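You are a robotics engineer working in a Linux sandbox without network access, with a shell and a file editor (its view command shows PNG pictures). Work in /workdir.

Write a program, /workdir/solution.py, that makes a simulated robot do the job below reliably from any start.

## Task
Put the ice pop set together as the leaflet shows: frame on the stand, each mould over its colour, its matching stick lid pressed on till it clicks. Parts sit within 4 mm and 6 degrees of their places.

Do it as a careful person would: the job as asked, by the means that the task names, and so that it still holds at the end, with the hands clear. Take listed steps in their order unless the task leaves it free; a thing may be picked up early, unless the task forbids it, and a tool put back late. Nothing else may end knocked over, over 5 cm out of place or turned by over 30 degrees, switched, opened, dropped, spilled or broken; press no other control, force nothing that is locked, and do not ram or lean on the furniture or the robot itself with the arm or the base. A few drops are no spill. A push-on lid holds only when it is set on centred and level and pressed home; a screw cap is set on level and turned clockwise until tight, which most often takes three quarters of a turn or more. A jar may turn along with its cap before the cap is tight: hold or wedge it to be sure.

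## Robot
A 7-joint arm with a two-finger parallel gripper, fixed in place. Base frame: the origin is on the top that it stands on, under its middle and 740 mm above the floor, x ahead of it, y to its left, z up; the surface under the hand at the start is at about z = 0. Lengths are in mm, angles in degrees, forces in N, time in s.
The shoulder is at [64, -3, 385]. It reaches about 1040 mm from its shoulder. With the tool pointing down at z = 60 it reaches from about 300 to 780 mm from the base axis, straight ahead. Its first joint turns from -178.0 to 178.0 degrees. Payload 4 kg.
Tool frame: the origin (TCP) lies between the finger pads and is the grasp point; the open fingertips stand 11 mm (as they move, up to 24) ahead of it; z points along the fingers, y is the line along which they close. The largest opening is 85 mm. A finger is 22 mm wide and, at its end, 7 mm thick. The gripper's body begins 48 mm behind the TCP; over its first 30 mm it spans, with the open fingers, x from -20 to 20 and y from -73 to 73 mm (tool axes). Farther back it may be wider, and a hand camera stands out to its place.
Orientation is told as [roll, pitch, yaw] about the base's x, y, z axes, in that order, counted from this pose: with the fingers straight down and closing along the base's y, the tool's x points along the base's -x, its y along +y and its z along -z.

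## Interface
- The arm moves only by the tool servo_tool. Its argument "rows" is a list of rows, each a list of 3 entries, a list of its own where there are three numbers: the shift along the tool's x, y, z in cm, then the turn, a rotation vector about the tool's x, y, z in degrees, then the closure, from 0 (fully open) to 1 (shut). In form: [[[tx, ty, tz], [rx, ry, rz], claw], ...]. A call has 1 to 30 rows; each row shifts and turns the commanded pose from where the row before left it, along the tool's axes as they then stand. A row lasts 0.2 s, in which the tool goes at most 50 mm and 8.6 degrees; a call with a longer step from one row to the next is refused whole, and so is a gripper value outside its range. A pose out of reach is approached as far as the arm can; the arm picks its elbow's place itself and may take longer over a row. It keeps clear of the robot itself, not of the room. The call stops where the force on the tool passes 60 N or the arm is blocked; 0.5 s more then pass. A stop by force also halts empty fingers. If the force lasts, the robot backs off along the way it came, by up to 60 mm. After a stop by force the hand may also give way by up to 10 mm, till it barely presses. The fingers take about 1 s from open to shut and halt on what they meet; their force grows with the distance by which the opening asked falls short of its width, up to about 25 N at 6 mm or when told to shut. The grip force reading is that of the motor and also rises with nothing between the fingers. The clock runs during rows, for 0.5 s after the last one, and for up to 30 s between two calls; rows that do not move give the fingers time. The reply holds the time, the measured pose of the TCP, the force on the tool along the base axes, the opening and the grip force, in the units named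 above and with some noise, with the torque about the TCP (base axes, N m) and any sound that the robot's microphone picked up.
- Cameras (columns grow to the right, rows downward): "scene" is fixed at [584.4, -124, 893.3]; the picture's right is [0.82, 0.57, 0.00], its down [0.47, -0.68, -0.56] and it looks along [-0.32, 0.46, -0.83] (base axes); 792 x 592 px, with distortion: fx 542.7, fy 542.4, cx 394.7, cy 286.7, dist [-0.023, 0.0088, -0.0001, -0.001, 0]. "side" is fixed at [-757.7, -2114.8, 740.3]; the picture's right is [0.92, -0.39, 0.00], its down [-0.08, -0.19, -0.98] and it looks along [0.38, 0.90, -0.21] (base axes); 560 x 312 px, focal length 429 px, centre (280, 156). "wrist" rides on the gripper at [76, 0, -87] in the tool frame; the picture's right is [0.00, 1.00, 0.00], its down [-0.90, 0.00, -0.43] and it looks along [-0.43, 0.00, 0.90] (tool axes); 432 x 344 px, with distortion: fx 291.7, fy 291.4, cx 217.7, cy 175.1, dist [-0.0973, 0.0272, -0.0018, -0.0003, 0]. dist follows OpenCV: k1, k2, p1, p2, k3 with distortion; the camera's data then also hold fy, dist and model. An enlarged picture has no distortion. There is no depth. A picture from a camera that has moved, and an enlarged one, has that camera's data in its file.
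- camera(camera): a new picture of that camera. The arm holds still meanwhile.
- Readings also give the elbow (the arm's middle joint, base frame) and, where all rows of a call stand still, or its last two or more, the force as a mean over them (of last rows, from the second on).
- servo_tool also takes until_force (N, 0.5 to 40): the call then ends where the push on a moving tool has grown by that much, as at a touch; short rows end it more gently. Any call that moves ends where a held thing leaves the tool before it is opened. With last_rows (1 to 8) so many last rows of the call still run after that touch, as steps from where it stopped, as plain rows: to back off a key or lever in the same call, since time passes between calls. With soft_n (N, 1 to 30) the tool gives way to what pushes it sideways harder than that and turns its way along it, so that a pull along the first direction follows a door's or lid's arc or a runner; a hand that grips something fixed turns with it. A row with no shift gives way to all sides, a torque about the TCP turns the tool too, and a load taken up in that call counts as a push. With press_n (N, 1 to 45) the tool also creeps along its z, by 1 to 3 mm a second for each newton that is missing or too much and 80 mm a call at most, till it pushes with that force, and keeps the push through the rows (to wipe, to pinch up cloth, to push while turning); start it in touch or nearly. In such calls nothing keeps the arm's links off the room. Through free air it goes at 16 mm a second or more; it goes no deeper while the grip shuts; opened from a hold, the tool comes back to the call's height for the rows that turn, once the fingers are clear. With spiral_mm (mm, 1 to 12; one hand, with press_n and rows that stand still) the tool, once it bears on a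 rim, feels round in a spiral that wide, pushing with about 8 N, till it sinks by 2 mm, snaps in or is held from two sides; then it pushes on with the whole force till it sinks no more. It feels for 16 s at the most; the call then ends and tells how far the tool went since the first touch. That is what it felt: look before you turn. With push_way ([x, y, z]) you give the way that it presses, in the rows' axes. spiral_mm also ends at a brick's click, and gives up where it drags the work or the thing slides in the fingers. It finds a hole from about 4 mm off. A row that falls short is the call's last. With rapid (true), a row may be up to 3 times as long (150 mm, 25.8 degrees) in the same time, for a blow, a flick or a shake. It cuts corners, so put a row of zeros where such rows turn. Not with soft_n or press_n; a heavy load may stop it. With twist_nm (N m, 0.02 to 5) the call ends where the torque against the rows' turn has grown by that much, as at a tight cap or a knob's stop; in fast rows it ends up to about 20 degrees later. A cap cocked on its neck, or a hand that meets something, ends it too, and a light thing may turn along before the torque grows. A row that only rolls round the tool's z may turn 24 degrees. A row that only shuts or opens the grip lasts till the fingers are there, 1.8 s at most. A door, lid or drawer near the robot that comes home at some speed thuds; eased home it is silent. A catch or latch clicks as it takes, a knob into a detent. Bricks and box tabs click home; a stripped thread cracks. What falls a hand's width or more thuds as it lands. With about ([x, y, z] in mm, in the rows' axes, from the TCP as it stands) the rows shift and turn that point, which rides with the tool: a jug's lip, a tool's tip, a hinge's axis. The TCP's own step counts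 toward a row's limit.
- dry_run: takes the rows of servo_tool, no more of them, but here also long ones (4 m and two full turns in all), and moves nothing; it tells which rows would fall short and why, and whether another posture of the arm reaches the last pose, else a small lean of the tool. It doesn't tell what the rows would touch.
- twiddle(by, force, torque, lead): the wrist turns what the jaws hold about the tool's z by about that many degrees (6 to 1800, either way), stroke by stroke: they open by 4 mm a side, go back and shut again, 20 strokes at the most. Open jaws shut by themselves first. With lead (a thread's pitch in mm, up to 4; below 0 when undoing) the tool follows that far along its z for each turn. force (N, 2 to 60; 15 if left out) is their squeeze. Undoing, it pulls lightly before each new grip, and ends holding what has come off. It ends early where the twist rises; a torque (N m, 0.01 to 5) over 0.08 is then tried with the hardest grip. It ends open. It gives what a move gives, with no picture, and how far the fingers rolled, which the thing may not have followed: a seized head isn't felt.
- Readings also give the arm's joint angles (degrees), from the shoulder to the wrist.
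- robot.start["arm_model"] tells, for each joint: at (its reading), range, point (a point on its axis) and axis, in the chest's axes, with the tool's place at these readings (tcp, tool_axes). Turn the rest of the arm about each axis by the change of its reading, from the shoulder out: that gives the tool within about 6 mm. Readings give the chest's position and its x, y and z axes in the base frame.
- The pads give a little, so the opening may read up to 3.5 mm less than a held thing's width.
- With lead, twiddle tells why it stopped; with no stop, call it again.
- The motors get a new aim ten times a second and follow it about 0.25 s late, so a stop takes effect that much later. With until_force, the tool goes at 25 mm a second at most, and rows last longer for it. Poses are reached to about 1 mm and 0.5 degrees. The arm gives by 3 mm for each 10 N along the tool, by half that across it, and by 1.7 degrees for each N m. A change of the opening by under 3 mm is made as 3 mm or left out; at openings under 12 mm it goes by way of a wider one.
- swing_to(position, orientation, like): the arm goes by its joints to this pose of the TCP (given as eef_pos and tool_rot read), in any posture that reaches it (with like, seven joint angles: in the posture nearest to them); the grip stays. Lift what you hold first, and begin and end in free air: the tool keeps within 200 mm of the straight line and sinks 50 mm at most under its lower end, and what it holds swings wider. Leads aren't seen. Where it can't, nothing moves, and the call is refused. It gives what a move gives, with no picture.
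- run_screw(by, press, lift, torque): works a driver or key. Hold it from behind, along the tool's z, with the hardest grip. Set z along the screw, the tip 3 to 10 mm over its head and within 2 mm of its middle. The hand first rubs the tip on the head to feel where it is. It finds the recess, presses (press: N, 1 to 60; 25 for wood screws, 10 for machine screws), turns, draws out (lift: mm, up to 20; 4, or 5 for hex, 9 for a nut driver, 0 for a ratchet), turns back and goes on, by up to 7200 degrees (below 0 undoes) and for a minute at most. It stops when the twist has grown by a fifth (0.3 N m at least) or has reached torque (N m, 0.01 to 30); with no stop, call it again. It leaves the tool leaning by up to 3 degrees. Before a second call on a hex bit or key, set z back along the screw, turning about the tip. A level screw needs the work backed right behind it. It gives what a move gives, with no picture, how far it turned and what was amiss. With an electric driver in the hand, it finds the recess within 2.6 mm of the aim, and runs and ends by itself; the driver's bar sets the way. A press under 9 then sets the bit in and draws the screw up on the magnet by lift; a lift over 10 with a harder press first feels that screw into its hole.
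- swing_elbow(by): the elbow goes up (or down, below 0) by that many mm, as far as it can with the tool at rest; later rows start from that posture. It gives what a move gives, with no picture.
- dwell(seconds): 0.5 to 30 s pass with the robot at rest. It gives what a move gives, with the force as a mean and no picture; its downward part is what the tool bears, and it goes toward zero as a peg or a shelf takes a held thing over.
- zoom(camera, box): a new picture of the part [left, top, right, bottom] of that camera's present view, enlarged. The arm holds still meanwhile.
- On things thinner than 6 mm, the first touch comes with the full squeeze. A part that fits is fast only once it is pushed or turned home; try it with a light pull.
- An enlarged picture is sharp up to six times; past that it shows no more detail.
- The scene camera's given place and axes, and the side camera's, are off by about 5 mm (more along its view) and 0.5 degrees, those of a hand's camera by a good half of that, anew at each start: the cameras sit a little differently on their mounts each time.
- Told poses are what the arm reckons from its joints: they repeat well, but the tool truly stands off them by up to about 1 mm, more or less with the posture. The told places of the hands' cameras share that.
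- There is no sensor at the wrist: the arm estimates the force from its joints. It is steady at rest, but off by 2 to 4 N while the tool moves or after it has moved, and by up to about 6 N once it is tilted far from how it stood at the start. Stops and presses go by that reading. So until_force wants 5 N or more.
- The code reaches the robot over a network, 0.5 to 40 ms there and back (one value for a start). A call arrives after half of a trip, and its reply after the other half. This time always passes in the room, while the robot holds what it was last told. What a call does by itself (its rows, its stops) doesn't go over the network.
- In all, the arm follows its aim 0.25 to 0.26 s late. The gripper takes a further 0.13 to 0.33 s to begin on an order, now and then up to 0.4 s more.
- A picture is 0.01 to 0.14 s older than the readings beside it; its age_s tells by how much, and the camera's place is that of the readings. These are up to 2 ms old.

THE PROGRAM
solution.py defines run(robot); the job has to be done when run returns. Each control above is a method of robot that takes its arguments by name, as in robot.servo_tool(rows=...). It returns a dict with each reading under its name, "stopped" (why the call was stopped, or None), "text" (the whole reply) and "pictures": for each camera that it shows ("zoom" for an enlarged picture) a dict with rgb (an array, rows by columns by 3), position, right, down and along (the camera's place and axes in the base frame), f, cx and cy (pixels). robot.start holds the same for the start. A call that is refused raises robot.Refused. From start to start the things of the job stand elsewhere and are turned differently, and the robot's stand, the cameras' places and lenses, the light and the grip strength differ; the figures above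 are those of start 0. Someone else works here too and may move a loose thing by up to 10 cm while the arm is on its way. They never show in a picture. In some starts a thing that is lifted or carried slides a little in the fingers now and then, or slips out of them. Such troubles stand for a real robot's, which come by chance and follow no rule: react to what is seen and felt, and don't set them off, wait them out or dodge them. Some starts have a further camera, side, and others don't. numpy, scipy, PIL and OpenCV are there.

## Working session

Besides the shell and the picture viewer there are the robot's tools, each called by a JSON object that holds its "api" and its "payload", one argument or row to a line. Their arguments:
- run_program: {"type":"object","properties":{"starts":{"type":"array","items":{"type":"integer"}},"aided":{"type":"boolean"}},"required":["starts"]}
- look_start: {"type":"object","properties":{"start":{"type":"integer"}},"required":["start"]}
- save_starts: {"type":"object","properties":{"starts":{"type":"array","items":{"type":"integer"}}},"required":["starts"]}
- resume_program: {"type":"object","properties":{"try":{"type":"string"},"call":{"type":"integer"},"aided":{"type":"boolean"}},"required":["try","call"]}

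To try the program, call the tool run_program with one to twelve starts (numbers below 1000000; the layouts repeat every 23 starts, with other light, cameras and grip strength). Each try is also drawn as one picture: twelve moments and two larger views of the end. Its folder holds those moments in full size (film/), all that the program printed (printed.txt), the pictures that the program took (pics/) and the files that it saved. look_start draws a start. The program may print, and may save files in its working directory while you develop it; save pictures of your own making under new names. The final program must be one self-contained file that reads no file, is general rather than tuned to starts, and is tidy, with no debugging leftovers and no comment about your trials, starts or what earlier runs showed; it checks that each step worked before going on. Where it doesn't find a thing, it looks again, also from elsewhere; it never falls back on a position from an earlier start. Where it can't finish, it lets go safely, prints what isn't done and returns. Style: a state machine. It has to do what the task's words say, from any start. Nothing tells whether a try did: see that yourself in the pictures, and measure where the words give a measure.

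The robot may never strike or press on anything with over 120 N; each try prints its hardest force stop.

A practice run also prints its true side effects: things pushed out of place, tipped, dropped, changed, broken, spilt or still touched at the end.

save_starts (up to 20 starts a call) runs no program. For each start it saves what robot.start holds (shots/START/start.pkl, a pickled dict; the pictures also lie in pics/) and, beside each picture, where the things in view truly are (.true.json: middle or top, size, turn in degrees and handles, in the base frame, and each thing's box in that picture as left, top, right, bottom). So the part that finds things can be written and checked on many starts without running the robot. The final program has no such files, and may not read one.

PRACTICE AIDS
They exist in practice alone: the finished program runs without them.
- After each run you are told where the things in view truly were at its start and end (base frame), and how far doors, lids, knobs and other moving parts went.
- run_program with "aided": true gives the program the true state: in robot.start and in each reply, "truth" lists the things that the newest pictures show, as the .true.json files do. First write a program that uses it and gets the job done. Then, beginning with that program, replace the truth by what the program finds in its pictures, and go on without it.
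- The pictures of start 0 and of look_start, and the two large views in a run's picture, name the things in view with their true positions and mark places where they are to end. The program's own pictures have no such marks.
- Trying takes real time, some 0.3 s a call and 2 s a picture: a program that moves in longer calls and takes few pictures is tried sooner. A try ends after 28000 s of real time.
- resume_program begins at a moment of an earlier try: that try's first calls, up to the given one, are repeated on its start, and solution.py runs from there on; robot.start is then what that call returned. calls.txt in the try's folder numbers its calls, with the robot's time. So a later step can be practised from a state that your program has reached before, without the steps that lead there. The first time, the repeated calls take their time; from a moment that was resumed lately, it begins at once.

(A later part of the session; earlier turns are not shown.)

View /workdir/dev/g.png

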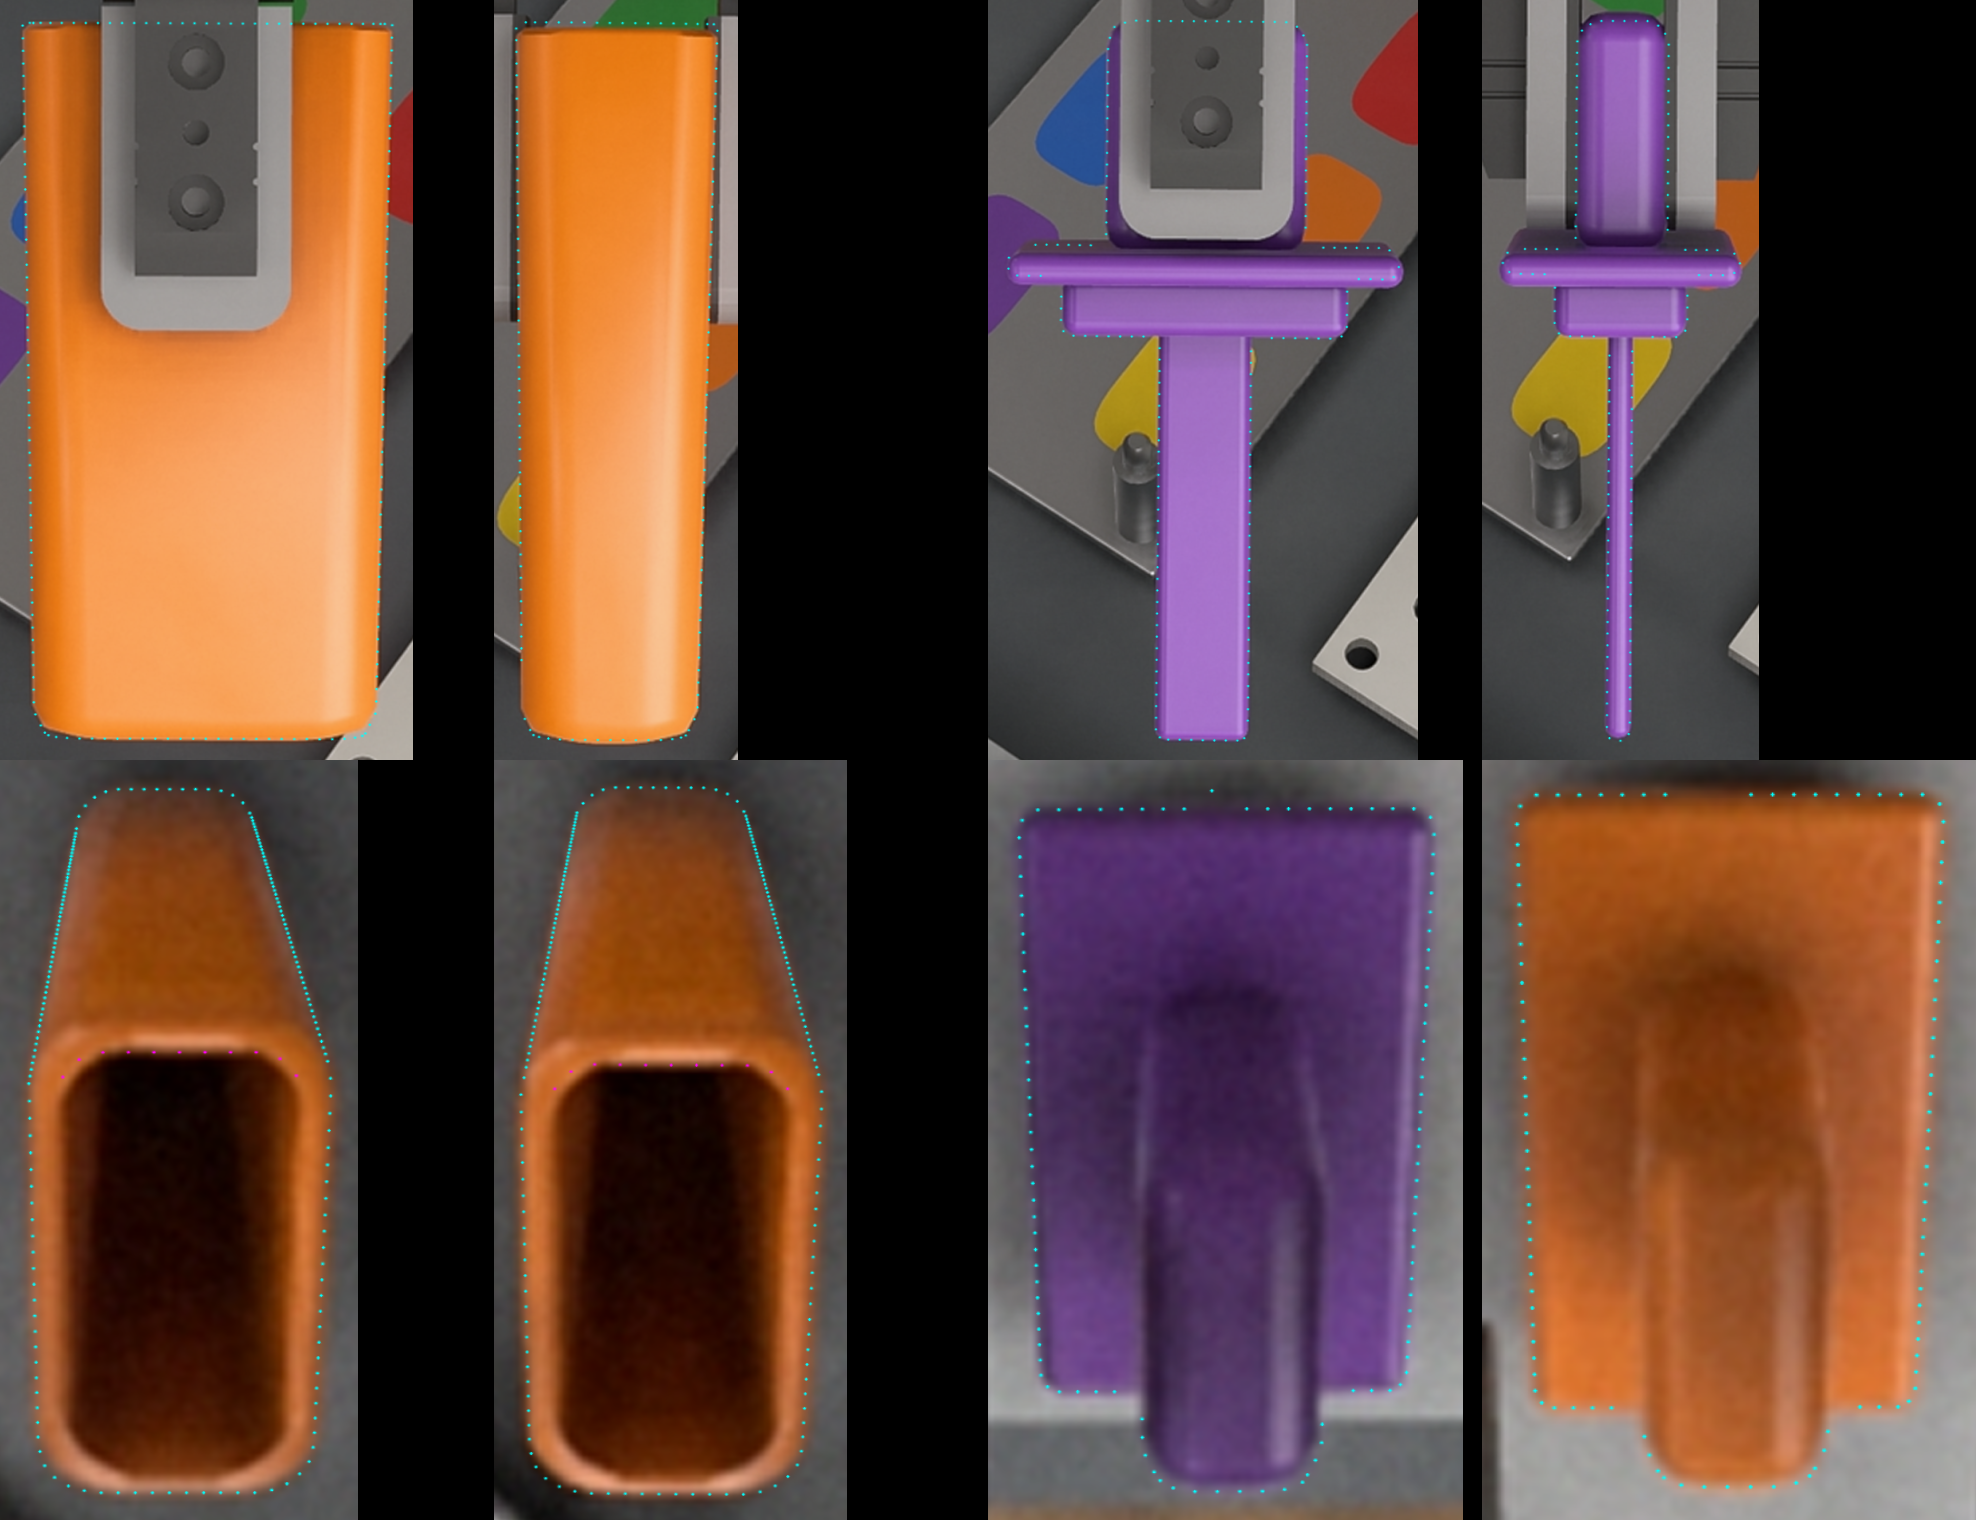

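```bash
cd /workdir; ls -la . src dev runs; cat src/00_head.py
```

```text
.:
total 40
drwxr-xr-x  8 agent agent 4096 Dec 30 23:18 .
drwxr-xr-x 22 root  root  4096 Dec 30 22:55 ..
drwxr-xr-x  2 agent agent 4096 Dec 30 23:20 dev
drwxr-xr-x  2 agent agent 4096 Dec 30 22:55 pics
drwxr-xr-x  6 agent agent 4096 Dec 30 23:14 runs
drwxr-xr-x 25 agent agent 4096 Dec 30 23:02 shots
-rw-r--r--  1 agent agent 4252 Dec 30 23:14 solution.py
drwxr-xr-x  2 agent agent 4096 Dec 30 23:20 src
drwxr-xr-x  3 agent agent 4096 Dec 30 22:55 start0

dev:
total 23800
drwxr-xr-x 2 agent agent    4096 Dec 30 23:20 .
drwxr-xr-x 8 agent agent    4096 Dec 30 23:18 ..
-rw-r--r-- 1 agent agent    1381 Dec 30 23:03 base.py
-rw-r--r-- 1 agent agent     521 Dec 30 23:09 cam.py
-rw-r--r-- 1 agent agent    1706 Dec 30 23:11 col.py
-rw-r--r-- 1 agent agent 2321594 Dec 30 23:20 g.png
-rw-r--r-- 1 agent agent 2966599 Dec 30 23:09 g2.png
-rw-r--r-- 1 agent agent    4442 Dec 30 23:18 geo.py
-rw-r--r-- 1 agent agent     789 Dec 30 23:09 gg.py
-rw-r--r-- 1 agent agent     602 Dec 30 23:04 grid.py
-rw-r--r-- 1 agent agent  633036 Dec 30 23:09 grip_a.png
-rw-r--r-- 1 agent agent  634283 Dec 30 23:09 grip_b.png
-rw-r--r-- 1 agent agent    1892 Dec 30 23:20 lib.py
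-rw-r--r-- 1 agent agent 4154646 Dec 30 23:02 m0.png
-rw-r--r-- 1 agent agent 4070753 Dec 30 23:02 m1.png
-rw-r--r-- 1 agent agent 3962351 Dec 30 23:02 m2.png
-rw-r--r-- 1 agent agent 3164320 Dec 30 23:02 m3.png
-rw-r--r-- 1 agent agent    1028 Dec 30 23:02 mont.py
-rw-r--r-- 1 agent agent  598679 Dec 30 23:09 open0.png
-rw-r--r-- 1 agent agent  591955 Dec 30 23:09 open100.png
-rw-r--r-- 1 agent agent  597527 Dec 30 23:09 open30.png
-rw-r--r-- 1 agent agent  600941 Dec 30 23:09 open55.png
-rw-r--r-- 1 agent agent     762 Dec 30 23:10 rect.py
-rw-r--r-- 1 agent agent    1913 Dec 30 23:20 t1.py

runs:
total 24
drwxr-xr-x 6 agent agent 4096 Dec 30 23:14 .
drwxr-xr-x 8 agent agent 4096 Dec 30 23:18 ..
drwxr-xr-x 4 agent agent 4096 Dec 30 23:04 003_start0
drwxr-xr-x 4 agent agent 4096 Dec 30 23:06 004_start0
drwxr-xr-x 4 agent agent 4096 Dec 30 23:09 005_start0
drwxr-xr-x 4 agent agent 4096 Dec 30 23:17 006_start0

src:
total 40
drwxr-xr-x 2 agent agent  4096 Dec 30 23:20 .
drwxr-xr-x 8 agent agent  4096 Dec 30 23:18 ..
-rw-r--r-- 1 agent agent  4209 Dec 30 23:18 00_head.py
-rw-r--r-- 1 agent agent  6474 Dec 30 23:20 10_shapes.py
-rw-r--r-- 1 agent agent 14208 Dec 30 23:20 20_vision.py
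"""Put the ice pop set together: frame on the stand, moulds over their colours, lids clicked on.

Parts are found by fitting their shapes to the cameras' pictures. The hand camera is calibrated on
the stand's colour patches. A planner picks grips that the arm can reach without touching anything;
a part that cannot go to its place in one grip is first set down nearby and taken anew.
Lengths are in mm, angles in degrees, forces in N. Poses are 4 x 4 matrices in the base frame.
"""
import itertools
import math

import cv2
import numpy as np
from scipy.spatial.transform import Rotation

# ------------------------------------------------------------------------------------ geometry

UP = np.array([0.0, 0.0, 1.0])
TOOL_DOWN = np.diag([-1.0, 1.0, -1.0])


def pose(rotation=None, position=(0, 0, 0)):
    T = np.eye(4)
    if rotation is not None:
        T[:3, :3] = rotation
    T[:3, 3] = position
    return T


def shift(x=0.0, y=0.0, z=0.0):
    return pose(None, (x, y, z))


def rotation_of(vector):
    return cv2.Rodrigues(np.radians(np.asarray(vector, float)))[0]


def vector_of(rotation):
    return Rotation.from_matrix(rotation).as_rotvec(degrees=True)


def turn(x=0.0, y=0.0, z=0.0):
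    return pose(rotation_of((x, y, z)))


def nudge(step):
    """The small motion given by three shifts and a rotation vector."""
    return pose(rotation_of(step[3:]), step[:3])


def inverse(T):
    return pose(T[:3, :3].T, -T[:3, :3].T @ T[:3, 3])


def apply(T, points):
    return np.asarray(points, float) @ T[:3, :3].T + T[:3, 3]


def unit(v):
    return v / (np.linalg.norm(v, axis=-1, keepdims=True) + 1e-12)


def wrap(angle):
    return (angle + 180.0) % 360.0 - 180.0


def angle_between(a, b):
    return math.degrees(math.acos(max(-1.0, min(1.0, float(unit(a) @ unit(b))))))


def heading(v):
    return math.degrees(math.atan2(v[1], v[0]))


def towards(azimuth):
    return np.array([math.cos(math.radians(azimuth)), math.sin(math.radians(azimuth)), 0.0])


def gap(A, B):
    """Distance and angle between two poses."""
    cosine = (np.trace(A[:3, :3].T @ B[:3, :3]) - 1) / 2
    return np.linalg.norm(A[:3, 3] - B[:3, 3]), math.degrees(math.acos(max(-1.0, min(1.0, cosine))))


def levelled(T):
    """The pose with its z axis made upright."""
    return pose(rotation_of((0, 0, heading(T[:3, 0]))), T[:3, 3])


def nearest_twin(T, other):
    """All parts look the same after half a turn: the one of the two poses that is nearer to other."""
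    return T if T[:3, 0] @ other[:3, 0] >= 0 else T @ turn(z=180)


class Box:
    """A block between two corners, given in the axes of a pose."""

    def __init__(self, low, high, T=None):
        low, high = np.asarray(low, float), np.asarray(high, float)
        self.half = (high - low) / 2
        self.T = (np.eye(4) if T is None else T) @ pose(None, (low + high) / 2)

    def moved(self, T):
        return Box(-self.half, self.half, T @ self.T)

    def local(self, points):
        return (points - self.T[:3, 3]) @ self.T[:3, :3]

    def distance(self, points):
        beyond = np.abs(self.local(points)) - self.half
        return np.linalg.norm(np.maximum(beyond, 0), axis=-1) + np.minimum(beyond.max(axis=-1), 0)

    def hides(self, eye, points, margin=1.0):
        """Which of the points have this block between them and the eye."""
        start = self.local(eye)
        way = self.local(points) - start
        way[np.abs(way) < 1e-9] = 1e-9
        a, b = (-self.half - margin - start) / way, (self.half + margin - start) / way
        enter, leave = np.minimum(a, b).max(axis=1), np.maximum(a, b).min(axis=1)
        return (enter < leave) & (leave > 0) & (enter < 1 - 2 * margin / np.linalg.norm(way, axis=1))

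    def skin(self, spacing):
        """Points that cover the block's surface."""
        axes = [np.linspace(-h, h, max(2, math.ceil(2 * h / spacing) + 1)) for h in self.half]
        grid = np.stack(np.meshgrid(*axes, indexing="ij"), axis=-1).reshape(-1, 3)
        return apply(self.T, grid[(np.abs(grid) >= self.half - 1e-6).any(axis=1)])


def hidden_by(boxes, eye, points):
    hidden = np.zeros(len(points), bool)
    for box in boxes:
        hidden |= box.hides(eye, points)
    return hidden
```

```bash
cd /workdir; cat src/10_shapes.py; cat src/20_vision.py
```

```text
# -------------------------------------------------------------------------- shapes of the parts
# Each has its x along its wide side and its z up as it is put together.

SLOTS = [(x, y) for y in (36.0, -36.0) for x in (-68.0, 0.0, 68.0)]
PINS = [(x, y) for x in (-108.0, 108.0) for y in (-52.0, 52.0)]
FRAME_SEAT = 44.0       # the seated frame's top face over the stand's plate
PIN_TOP = 50.0
MOULD_HEIGHT = 85.0
STICK_LENGTH = 61.0     # from the underside of a lid's flange
STEP_ORDER = ("yellow", "orange", "red", "purple", "blue", "green")     # as in the leaflet


def rounded(half_x, half_y, radius, z=0.0, steps=5):
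    """The corners of a rounded rectangle, anticlockwise."""
    ring = []
    for quarter, (sx, sy) in enumerate(((1, 1), (-1, 1), (-1, -1), (1, -1))):
        for a in np.radians(90 * quarter + np.linspace(0, 90, steps)):
            ring.append((sx * (half_x - radius) + radius * math.cos(a),
                         sy * (half_y - radius) + radius * math.sin(a), z))
    return np.array(ring)


def rounded_block(half_x, half_y, low, high, radius):
    rings = []
    for a in np.radians((0, 45, 90)):
        inset, rise = radius * (1 - math.cos(a)), radius * (1 - math.sin(a))
        for z in (low + rise, high - rise):
            rings.append(rounded(half_x - inset, half_y - inset, radius - inset, z, 3))
    return np.unique(np.vstack(rings).round(3), axis=0)


def along_ring(ring, spacing):
    """Evenly spaced points on a closed polygon, and the polygon's direction at each."""
    closed = np.vstack([ring, ring[:1]])
    run = np.r_[0, np.cumsum(np.linalg.norm(np.diff(closed, axis=0), axis=1))]
    at = np.linspace(0, run[-1], max(8, int(run[-1] / spacing)), endpoint=False) + 0.01
    side = np.searchsorted(run, at) - 1
    way = unit(closed[side + 1] - closed[side])
    return closed[side] + way * (at - run[side])[:, None], way


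def rims(rings, spacing, hole):
    """Edges of a flat face that looks along z: points, and the way off the face at each."""
    points, ways = (np.vstack(v) for v in zip(*(along_ring(ring, spacing) for ring in rings)))
    return points, np.cross(ways, UP) * (-1 if hole else 1)


def sharp_rims(edges, eye):
    """Those edges of a face whose wall is turned away from the eye, so that they show sharply."""
    points, off = edges
    sight = unit(eye - points)
    keep = ((sight * off).sum(axis=1) < 0.03) & (sight[:, 2] > 0.25)
    return points[keep], np.cross(UP, off[keep]), off[keep]


class Stand:
    """Its origin is the middle of the plate's top. What is fitted are the six colour patches."""
    centre = np.zeros(3)
    posts = [Box((x - 7, y - 7, 0), (x + 7, y + 7, 38)) for x, y in PINS]
    pins = [Box((x - 3.5, y - 3.5, 38), (x + 3.5, y + 3.5, PIN_TOP)) for x, y in PINS]
    plate = Box((-120, -65, -8), (120, 65, 0))

    def __init__(self, slots):
        self.slots = slots
        around = np.linspace(0, 2 * math.pi, 40, endpoint=False)
        c, s = np.cos(around), np.sin(around)
        patch = np.c_[26 * c, 16 * s, 0 * c] / ((c ** 4 + s ** 4) ** 0.25)[:, None]
        self.patches = {colour: rims([patch + (*at, 0)], 5, False) for colour, at in slots.items()}

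    def outlines(self, eye, spacing, colour):
        return [(points, np.cross(UP, off), off, patch) for patch, (points, off) in self.patches.items()]


class Frame:
    """Its origin is the middle of the plate's top face."""
    name = "frame"
    centre = np.zeros(3)
    plate = Box((-118, -62, -6), (118, 62, 0))
    handle = Box((-38, -6, 0), (38, 6, 18))
    boxes = [plate, handle]
    skin = np.vstack([box.skin(9) for box in boxes])
    edges = [np.vstack(v) for v in zip(
        rims([rounded(22.25, 12.25, 5.2) + (x, y, 0) for x, y in SLOTS], 3.5, True),
        rims([rounded(4.25, 4.25, 4.24) + (x, y, 0) for x, y in PINS], 3.0, True),
        rims([rounded(118, 62, 0.5)], 6.0, False))]

    def outlines(self, eye, spacing, colour):
        points, way, off = sharp_rims(self.edges, eye)
        shown = ~self.handle.hides(eye, points)
        return [(points[shown], way[shown], off[shown], None)]


class Solid:
    """A coloured part made of convex pieces, each given by its corner points."""
    pieces = []
    centre = np.zeros(3)

    def outlines(self, eye, spacing, colour):
        ahead = unit(self.centre - eye)
        across = unit(np.cross(ahead, np.eye(3)[np.abs(ahead).argmin()]))
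        axes = np.c_[across, np.cross(ahead, across), ahead]

        def flat(points):
            seen = (points - eye) @ axes
            return (seen[:, :2] / seen[:, 2:] * np.linalg.norm(self.centre - eye)).astype(np.float32)

        rings = [piece[cv2.convexHull(flat(piece), returnPoints=False)[:, 0]] for piece in self.pieces]
        found = []
        for ring in rings:
            points, way = along_ring(ring, spacing)
            keep = np.linalg.norm(np.cross(way, unit(points - eye)), axis=1) > 0.2
            for other in rings:
                if other is not ring:
                    border = flat(other)
                    keep &= np.array([cv2.pointPolygonTest(border, p.tolist(), True) < -1.2 for p in flat(points)])
            found.append((points[keep], way[keep], (points - ring.mean(axis=0))[keep]))
        return [(*(np.vstack(v) for v in zip(*found)), colour)]


class Mould(Solid):
    """Its origin is the middle of its foot."""
    name = "mould"
    centre = np.array([0, 0, MOULD_HEIGHT / 2])
    pieces = [np.vstack([rounded(19.3, 9.3, 4.0), rounded(20.5, 10.5, 5.0, 2.5), rounded(22, 12, 5.0, MOULD_HEIGHT)])]
    boxes = [Box((-22, -12, 0), (22, 12, MOULD_HEIGHT))]
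    skin = boxes[0].skin(8)
    mouth = rims([rounded(19.6, 9.6, 3.5, MOULD_HEIGHT)], 2.0, True)
    lying = [turn(x=89), turn(y=89)]

    def outlines(self, eye, spacing, colour):
        return super().outlines(eye, spacing, colour) + [(*sharp_rims(self.mouth, eye), None)]


class Lid(Solid):
    """Its origin is the middle of the flange's underside, which comes to lie on the mould's rim."""
    name = "lid"
    centre = np.array([0, 0, 5.0])
    pieces = [rounded_block(13, 6, 0, 33, 2.8), rounded_block(25, 15, 0, 3, 1.4),
              rounded_block(18.5, 8.5, -8, 1, 1.4), rounded_block(6, 1.5, -STICK_LENGTH, -6, 1.2)]
    boxes = [Box(piece.min(axis=0), piece.max(axis=0)) for piece in pieces]
    skin = np.vstack([box.skin(7) for box in boxes])
    lying = [turn(x=102.5), turn(x=73.5), turn(y=107.5), turn(y=69)]


FRAME, MOULD, LID = Frame(), Mould(), Lid()


# -------------------------------------------------------------------------------------- vision

# colour: lowest and highest hue, least saturation
COLOURS = {"red": (-16, 11, 0.42), "orange": (13, 35, 0.42), "yellow": (38, 66, 0.36),
           "green": (90, 160, 0.27), "blue": (203, 240, 0.38), "purple": (252, 305, 0.27)}


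def white_balance(rgb):
    """Gains that make the picture's nearly grey things grey."""
    pixels = cv2.blur(rgb.astype(np.float32), (5, 5))[::3, ::3].reshape(-1, 3)
    gain = np.ones(3, np.float32)
    for limit in (0.28, 0.18, 0.1):
        tinted = pixels * gain
        top = tinted.max(axis=1)
        grey = pixels[(top - tinted.min(axis=1) < limit * top) & (top > 50) & (top < 235)]
        if len(grey) > 200:
            gain = 1 / np.median(grey / grey.mean(axis=1, keepdims=True), axis=0)
    return gain


class Camera:
    """What is learnt about one camera: its colour cast and how it sits off its told place."""

    def __init__(self):
        self.mount = np.eye(4)
        self.gains = []


class View:
    """One picture. screens are blocks that hid things from it, such as the fingers."""

    def __init__(self, picture, camera, screens=()):
        camera.gains.append(white_balance(picture["rgb"]))
        self.camera, self.screens = camera, list(screens)
        self.rgb = picture["rgb"].astype(np.float32) * np.mean(camera.gains, axis=0).astype(np.float32)
        self.size = np.array(self.rgb.shape[1::-1])
        u, _, v = np.linalg.svd(np.c_[picture["right"], picture["down"], picture["along"]])
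        self.told = pose(u @ v, picture["position"])
        self.focal = np.array([picture["f"], picture.get("fy", picture["f"])])
        self.middle = np.array([picture["cx"], picture["cy"]]) - 0.5
        self.dist = np.asarray(picture.get("dist", np.zeros(5)), float)
        self.masks = self.colour_masks()

    def colour_masks(self):
        hue, saturation, value = cv2.split(cv2.cvtColor(cv2.GaussianBlur(self.rgb, (0, 0), 0.8), cv2.COLOR_RGB2HSV))
        hue = np.where(hue > 330, hue - 360, hue)
        vivid = saturation * value > 13
        masks = {colour: vivid & (hue >= low) & (hue <= high) & (saturation > least)
                 for colour, (low, high, least) in COLOURS.items()}
        masks["orange"] &= saturation > np.minimum(0.72, 0.64 + 0.035 * (hue - 27))     # wood is paler
        return {colour: mask.astype(np.float32) for colour, mask in masks.items()}

    @property
    def T(self):
        return self.told @ self.camera.mount

    @property
    def eye(self):
        return self.T[:3, 3]

    def project(self, points):
        seen = apply(inverse(self.T), points)
        x, y = np.moveaxis(np.clip(seen[..., :2] / np.maximum(seen[..., 2:], 1e-3), -3, 3), -1, 0)
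        k1, k2, p1, p2, k3 = self.dist
        r2 = x * x + y * y
        bend = 1 + r2 * (k1 + r2 * (k2 + r2 * k3))
        return np.stack([x * bend + 2 * p1 * x * y + p2 * (r2 + 2 * x * x),
                         y * bend + p1 * (r2 + 2 * y * y) + 2 * p2 * x * y], axis=-1) * self.focal + self.middle

    def ray(self, pixel):
        flat = ((np.asarray(pixel, float) - self.middle) / self.focal).reshape(1, 1, 2)
        return unit(self.T[:3, :3] @ np.r_[cv2.undistortPoints(flat, np.eye(3), self.dist).ravel(), 1])

    def on_level(self, pixel, z):
        """Where a pixel's ray meets the height z, or None."""
        ray = self.ray(pixel)
        return self.eye + ray * (z - self.eye[2]) / ray[2] if ray[2] < -0.15 and self.eye[2] > z else None

    def inside(self, pixels, border=0):
        return ((pixels >= border) & (pixels <= self.size - 1 - border)).all(axis=-1)

    def shows(self, points, screens=(), border=4):
        """Which points lie in the picture with nothing known in front of them."""
        return self.inside(self.project(points), border) & ~hidden_by([*self.screens, *screens], self.eye, points)

    def scale(self, point):
        """Pixels per mm at a point."""
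        return self.focal[0] / max(30.0, (point - self.eye) @ self.T[:3, 2])

    @staticmethod
    def sample(image, pixels):
        grid = np.asarray(pixels, np.float32)
        flat = grid if grid.ndim == 3 else grid[None]
        values = cv2.remap(image, flat[..., 0], flat[..., 1], cv2.INTER_LINEAR, borderMode=cv2.BORDER_REPLICATE)
        return values if grid.ndim == 3 else values[0]

    def paint(self, pieces, grow=0):
        """The mask of convex pieces, each given by its corner points."""
        mask = np.zeros(self.rgb.shape[:2], np.uint8)
        for corners in pieces:
            if (apply(inverse(self.T), corners)[:, 2] > 20).all():
                hull = cv2.convexHull(np.round(self.project(corners) * 8).astype(np.int32))
                cv2.fillConvexPoly(mask, hull, 1, shift=3)
        return cv2.dilate(mask, np.ones((2 * grow + 1,) * 2, np.uint8)) if grow else mask

    def blobs(self, mask, least=12):
        """Middle and area of each patch in a mask, the largest first."""
        tidy = cv2.morphologyEx(mask.astype(np.uint8), cv2.MORPH_OPEN, np.ones((3, 3), np.uint8))
        _, _, stats, middles = cv2.connectedComponentsWithStats(tidy)
        found = [(middle, area) for middle, area in zip(middles[1:], stats[1:, cv2.CC_STAT_AREA]) if area >= least]
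        return sorted(found, key=lambda blob: -blob[1])

    def find_edges(self, pixels, normals, reach, colour):
        """Along each normal, where the colour ends or, with no colour, where it gets darker."""
        offsets = np.arange(-math.ceil(reach) - 5, math.ceil(reach) + 5.1, 0.5)
        grid = pixels[:, None] + offsets[None, :, None] * normals[:, None]
        rgb = self.sample(self.rgb, grid)
        signal = self.sample(self.masks[colour], grid) if colour else np.log(rgb.mean(axis=2) + 12)
        total = np.cumsum(signal, axis=1)
        places = np.arange(9, len(offsets) - 9)
        drop = (total[:, places - 1] - total[:, places - 5] - total[:, places + 4] + total[:, places]) / 4
        best = (np.minimum(drop, 1) * (1 - 0.25 * np.abs(offsets[places]) / (reach + 1))).argmax(axis=1)
        rows, at = np.arange(len(pixels)), places[best]
        found = drop[rows, best] > (0.5 if colour else 0.17)
        contrast = rgb[rows, at - 5] - rgb[rows, at + 5]
        if colour:
            contrast -= 0.7 * contrast.mean(axis=1, keepdims=True)
        profile = (rgb * contrast[:, None]).sum(axis=2)
        near = at[:, None] + np.arange(-4, 5)
        slope = profile[rows[:, None], near - 2] - profile[rows[:, None], near + 2]
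        peak = slope[:, 1:-1].argmax(axis=1) + 1
        a, b, c = (slope[rows, peak + k] for k in (-1, 0, 1))
        fine = np.clip(0.5 * (a - c) / np.minimum(a - 2 * b + c, -1e-6), -1, 1)
        return pixels + (offsets[at + peak - 4] + 0.5 * fine)[:, None] * normals, found


class Match:
    """A shape's outline as one view should show it, and the edges found near that.

    kin are blocks of the same colour, in front of which the outline cannot be made out.
    """

    def __init__(self, view, shape, T, colour, reach, screens=(), kin=()):
        self.view, self.scale = view, view.scale(apply(T, shape.centre))
        self.total = self.tested = 0
        found = [(np.zeros((0, 3)), np.zeros((0, 2)), np.zeros((0, 2)))]
        for points, way, off, tint in shape.outlines(apply(inverse(T), view.eye), max(2.0, 3 / self.scale), colour):
            self.total += len(points)
            shown = view.shows(apply(T, points), screens)
            if not shown.any():
                continue
            points, way, off = points[shown], way[shown], unit(off[shown])
            world = apply(T, points)
            pixels = view.project(world)
            normals = unit(view.project(apply(T, points + 0.2 * way)) - pixels) @ [[0, -1], [1, 0]]
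            outward = view.project(apply(T, points + 0.2 * off)) - pixels
            normals *= np.where((normals * outward).sum(axis=1) < 0, -1, 1)[:, None]
            edges, good = view.find_edges(pixels, normals, min(25.0, max(1.5, reach * self.scale)), tint)
            blended = np.zeros(len(points), bool)
            if kin and tint:
                blended = hidden_by(kin, view.eye, 3 * world - 2 * view.eye)
                blended &= view.sample(view.masks[tint], pixels + 3.5 * normals) > 0.5
            self.tested += (~blended).sum()
            found.append((points[good & ~blended], normals[good & ~blended], edges[good & ~blended]))
        self.points, self.normals, self.edges = (np.vstack(v) for v in zip(*found))

    def misses(self, T):
        return ((self.view.project(apply(T, self.points)) - self.edges) * self.normals).sum(axis=1)

    def agreement(self, T):
        """The number of outline points that an edge bears out."""
        return np.exp(-0.5 * self.misses(T) ** 2 / (0.7 ** 2 + (0.35 * self.scale) ** 2)).sum()


def solve(misses, step, spread, slack):
    """Robust least squares for step, held towards zero with the given spread."""
    for _ in range(4):
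        miss = misses(step)
        slopes = np.array([(misses(step + 0.01 * e) - miss) / 0.01 for e in np.eye(len(step))]).T
        weight = 0.4 / (1 + (miss / slack) ** 2) ** 2
        step = step - np.linalg.solve((slopes.T * weight) @ slopes + np.diag(1 / spread ** 2),
                                      (slopes.T * weight) @ miss + step / spread ** 2)
    return step


class Fit:
    """The pose near a guess at which a shape agrees best with the views.

    spread tells how far the guess may be off: three shifts and three turns, along axes.
    support is the share of the visible outline that was found, and seen the share that was visible.
    """

    def __init__(self, shape, guess, views, colour, spread, reach=6.0, axes=None, screens=(), kin=()):
        pivot = pose(axes, apply(guess, shape.centre))
        rest = inverse(pivot) @ guess
        step, matches = np.zeros(6), []
        for span in (reach, reach * 0.6, reach * 0.3, 1.0):
            matches = [Match(view, shape, pivot @ nudge(step) @ rest, colour, span, screens, kin) for view in views]
            slack = np.concatenate([np.full(len(m.points), max(1.2, span * m.scale)) for m in matches])
            if len(slack) >= 8:
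                step = solve(lambda s: np.concatenate([m.misses(pivot @ nudge(s) @ rest) for m in matches]),
                             step, np.asarray(spread, float), slack)
        self.T = pivot @ nudge(step) @ rest
        self.points = sum(m.agreement(self.T) for m in matches)
        self.support = self.points / max(12, sum(m.tested for m in matches))
        self.seen = max(m.tested / max(1, m.total) for m in matches)


def calibrate(camera, stand, T, views):
    """Find the hand camera's true place together with the stand's pose."""
    pivot = pose(None, T[:3, 3])
    rest = inverse(pivot) @ T
    spread = np.array([20, 20, 3, 0.1, 0.1, 5, 3, 3, 3, 0.3, 0.3, 0.3])
    step = np.zeros(12)

    def placed(s):
        camera.mount = nudge(s[6:])
        return pivot @ nudge(s[:6]) @ rest

    for span in (10, 7, 4, 2, 1):
        matches = [Match(view, stand, placed(step), None, span) for view in views]
        slack = np.concatenate([np.full(len(m.points), max(1.5, span * m.scale)) for m in matches])
        step = solve(lambda s: np.concatenate([m.misses(placed(s)) for m in matches]), step, spread, slack)
    T = placed(step)
    return T, sum(m.agreement(T) for m in matches) / max(1, sum(m.tested for m in matches))


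def find_stand(view, height):
    """The stand's pose and which colour lies in which slot, from six patches on a grid."""
    spots = []
    for colour, mask in view.masks.items():
        for middle, area in view.blobs(mask)[:8]:
            point = view.on_level(middle, height)
            if point is not None and np.linalg.norm(point) < 1100:
                size = area / view.scale(point) ** 2 / abs(view.ray(middle)[2]) * (view.ray(middle) @ view.T[:3, 2])
                if 700 < size < 2400:
                    spots.append((colour, point))
    best = (9.0, None, None)
    for (_, a), (_, b) in itertools.combinations(spots, 2):
        if abs(np.linalg.norm(a - b) - 136) < 12:
            for row in (36, -36):
                T = pose(rotation_of((0, 0, heading(b - a))), (a + b) / 2) @ shift(y=row)
                errors, slots = [], {}
                for slot in SLOTS:
                    error, colour = min((np.linalg.norm(p - apply(T, (*slot, 0))), c) for c, p in spots)
                    errors.append(error)
                    slots[colour] = slot
                if len(slots) == len(SLOTS) and max(errors) < best[0]:
                    best = (max(errors), T, slots)
    return best[1:]


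def frame_guesses(view, height, around, span=420, cell=3.0):
    """Likely poses of the frame lying level: the picture, seen from above, is matched with its pattern."""
    steps = np.arange(-span, span, cell)
    plan = np.stack([*np.meshgrid(around[0] + steps, around[1] + steps), np.full((len(steps),) * 2, height)], axis=-1)
    pixels = view.project(plan)
    pale = view.sample(view.rgb, pixels).min(axis=2)
    pale = np.where(view.inside(pixels), pale, np.median(view.rgb)).astype(np.float32)
    reach = np.arange(-48, 49) * cell
    spots = np.stack([*np.meshgrid(reach, reach), np.zeros((len(reach),) * 2)], axis=-1)
    guesses = []
    for yaw in range(0, 180, 4):
        x, y = np.abs(np.moveaxis(apply(turn(z=-yaw), spots)[..., :2], -1, 0))
        window = (np.abs(y - 36) < 12) & ((x < 22) | (np.abs(x - 68) < 22))
        white = (x < 118) & (y < 62) & ~window
        border = (x < 127) & (y < 71) & ~white & ~window
        pattern = white / white.sum() - 0.5 * window / window.sum() - 0.5 * border / border.sum()
        scores = cv2.filter2D(pale, -1, pattern.astype(np.float32))
        for _ in range(3):
            _, score, _, (column, row) = cv2.minMaxLoc(scores)
            guesses.append((score, pose(rotation_of((0, 0, yaw)), plan[row, column])))
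            cv2.circle(scores, (column, row), 12, -1e3, -1)
    distinct = []
    for _, T in sorted(guesses, key=lambda guess: -guess[0]):
        if all(gap(T, other)[0] > 25 for other in distinct):
            distinct.append(T)
    return distinct[:5]
```

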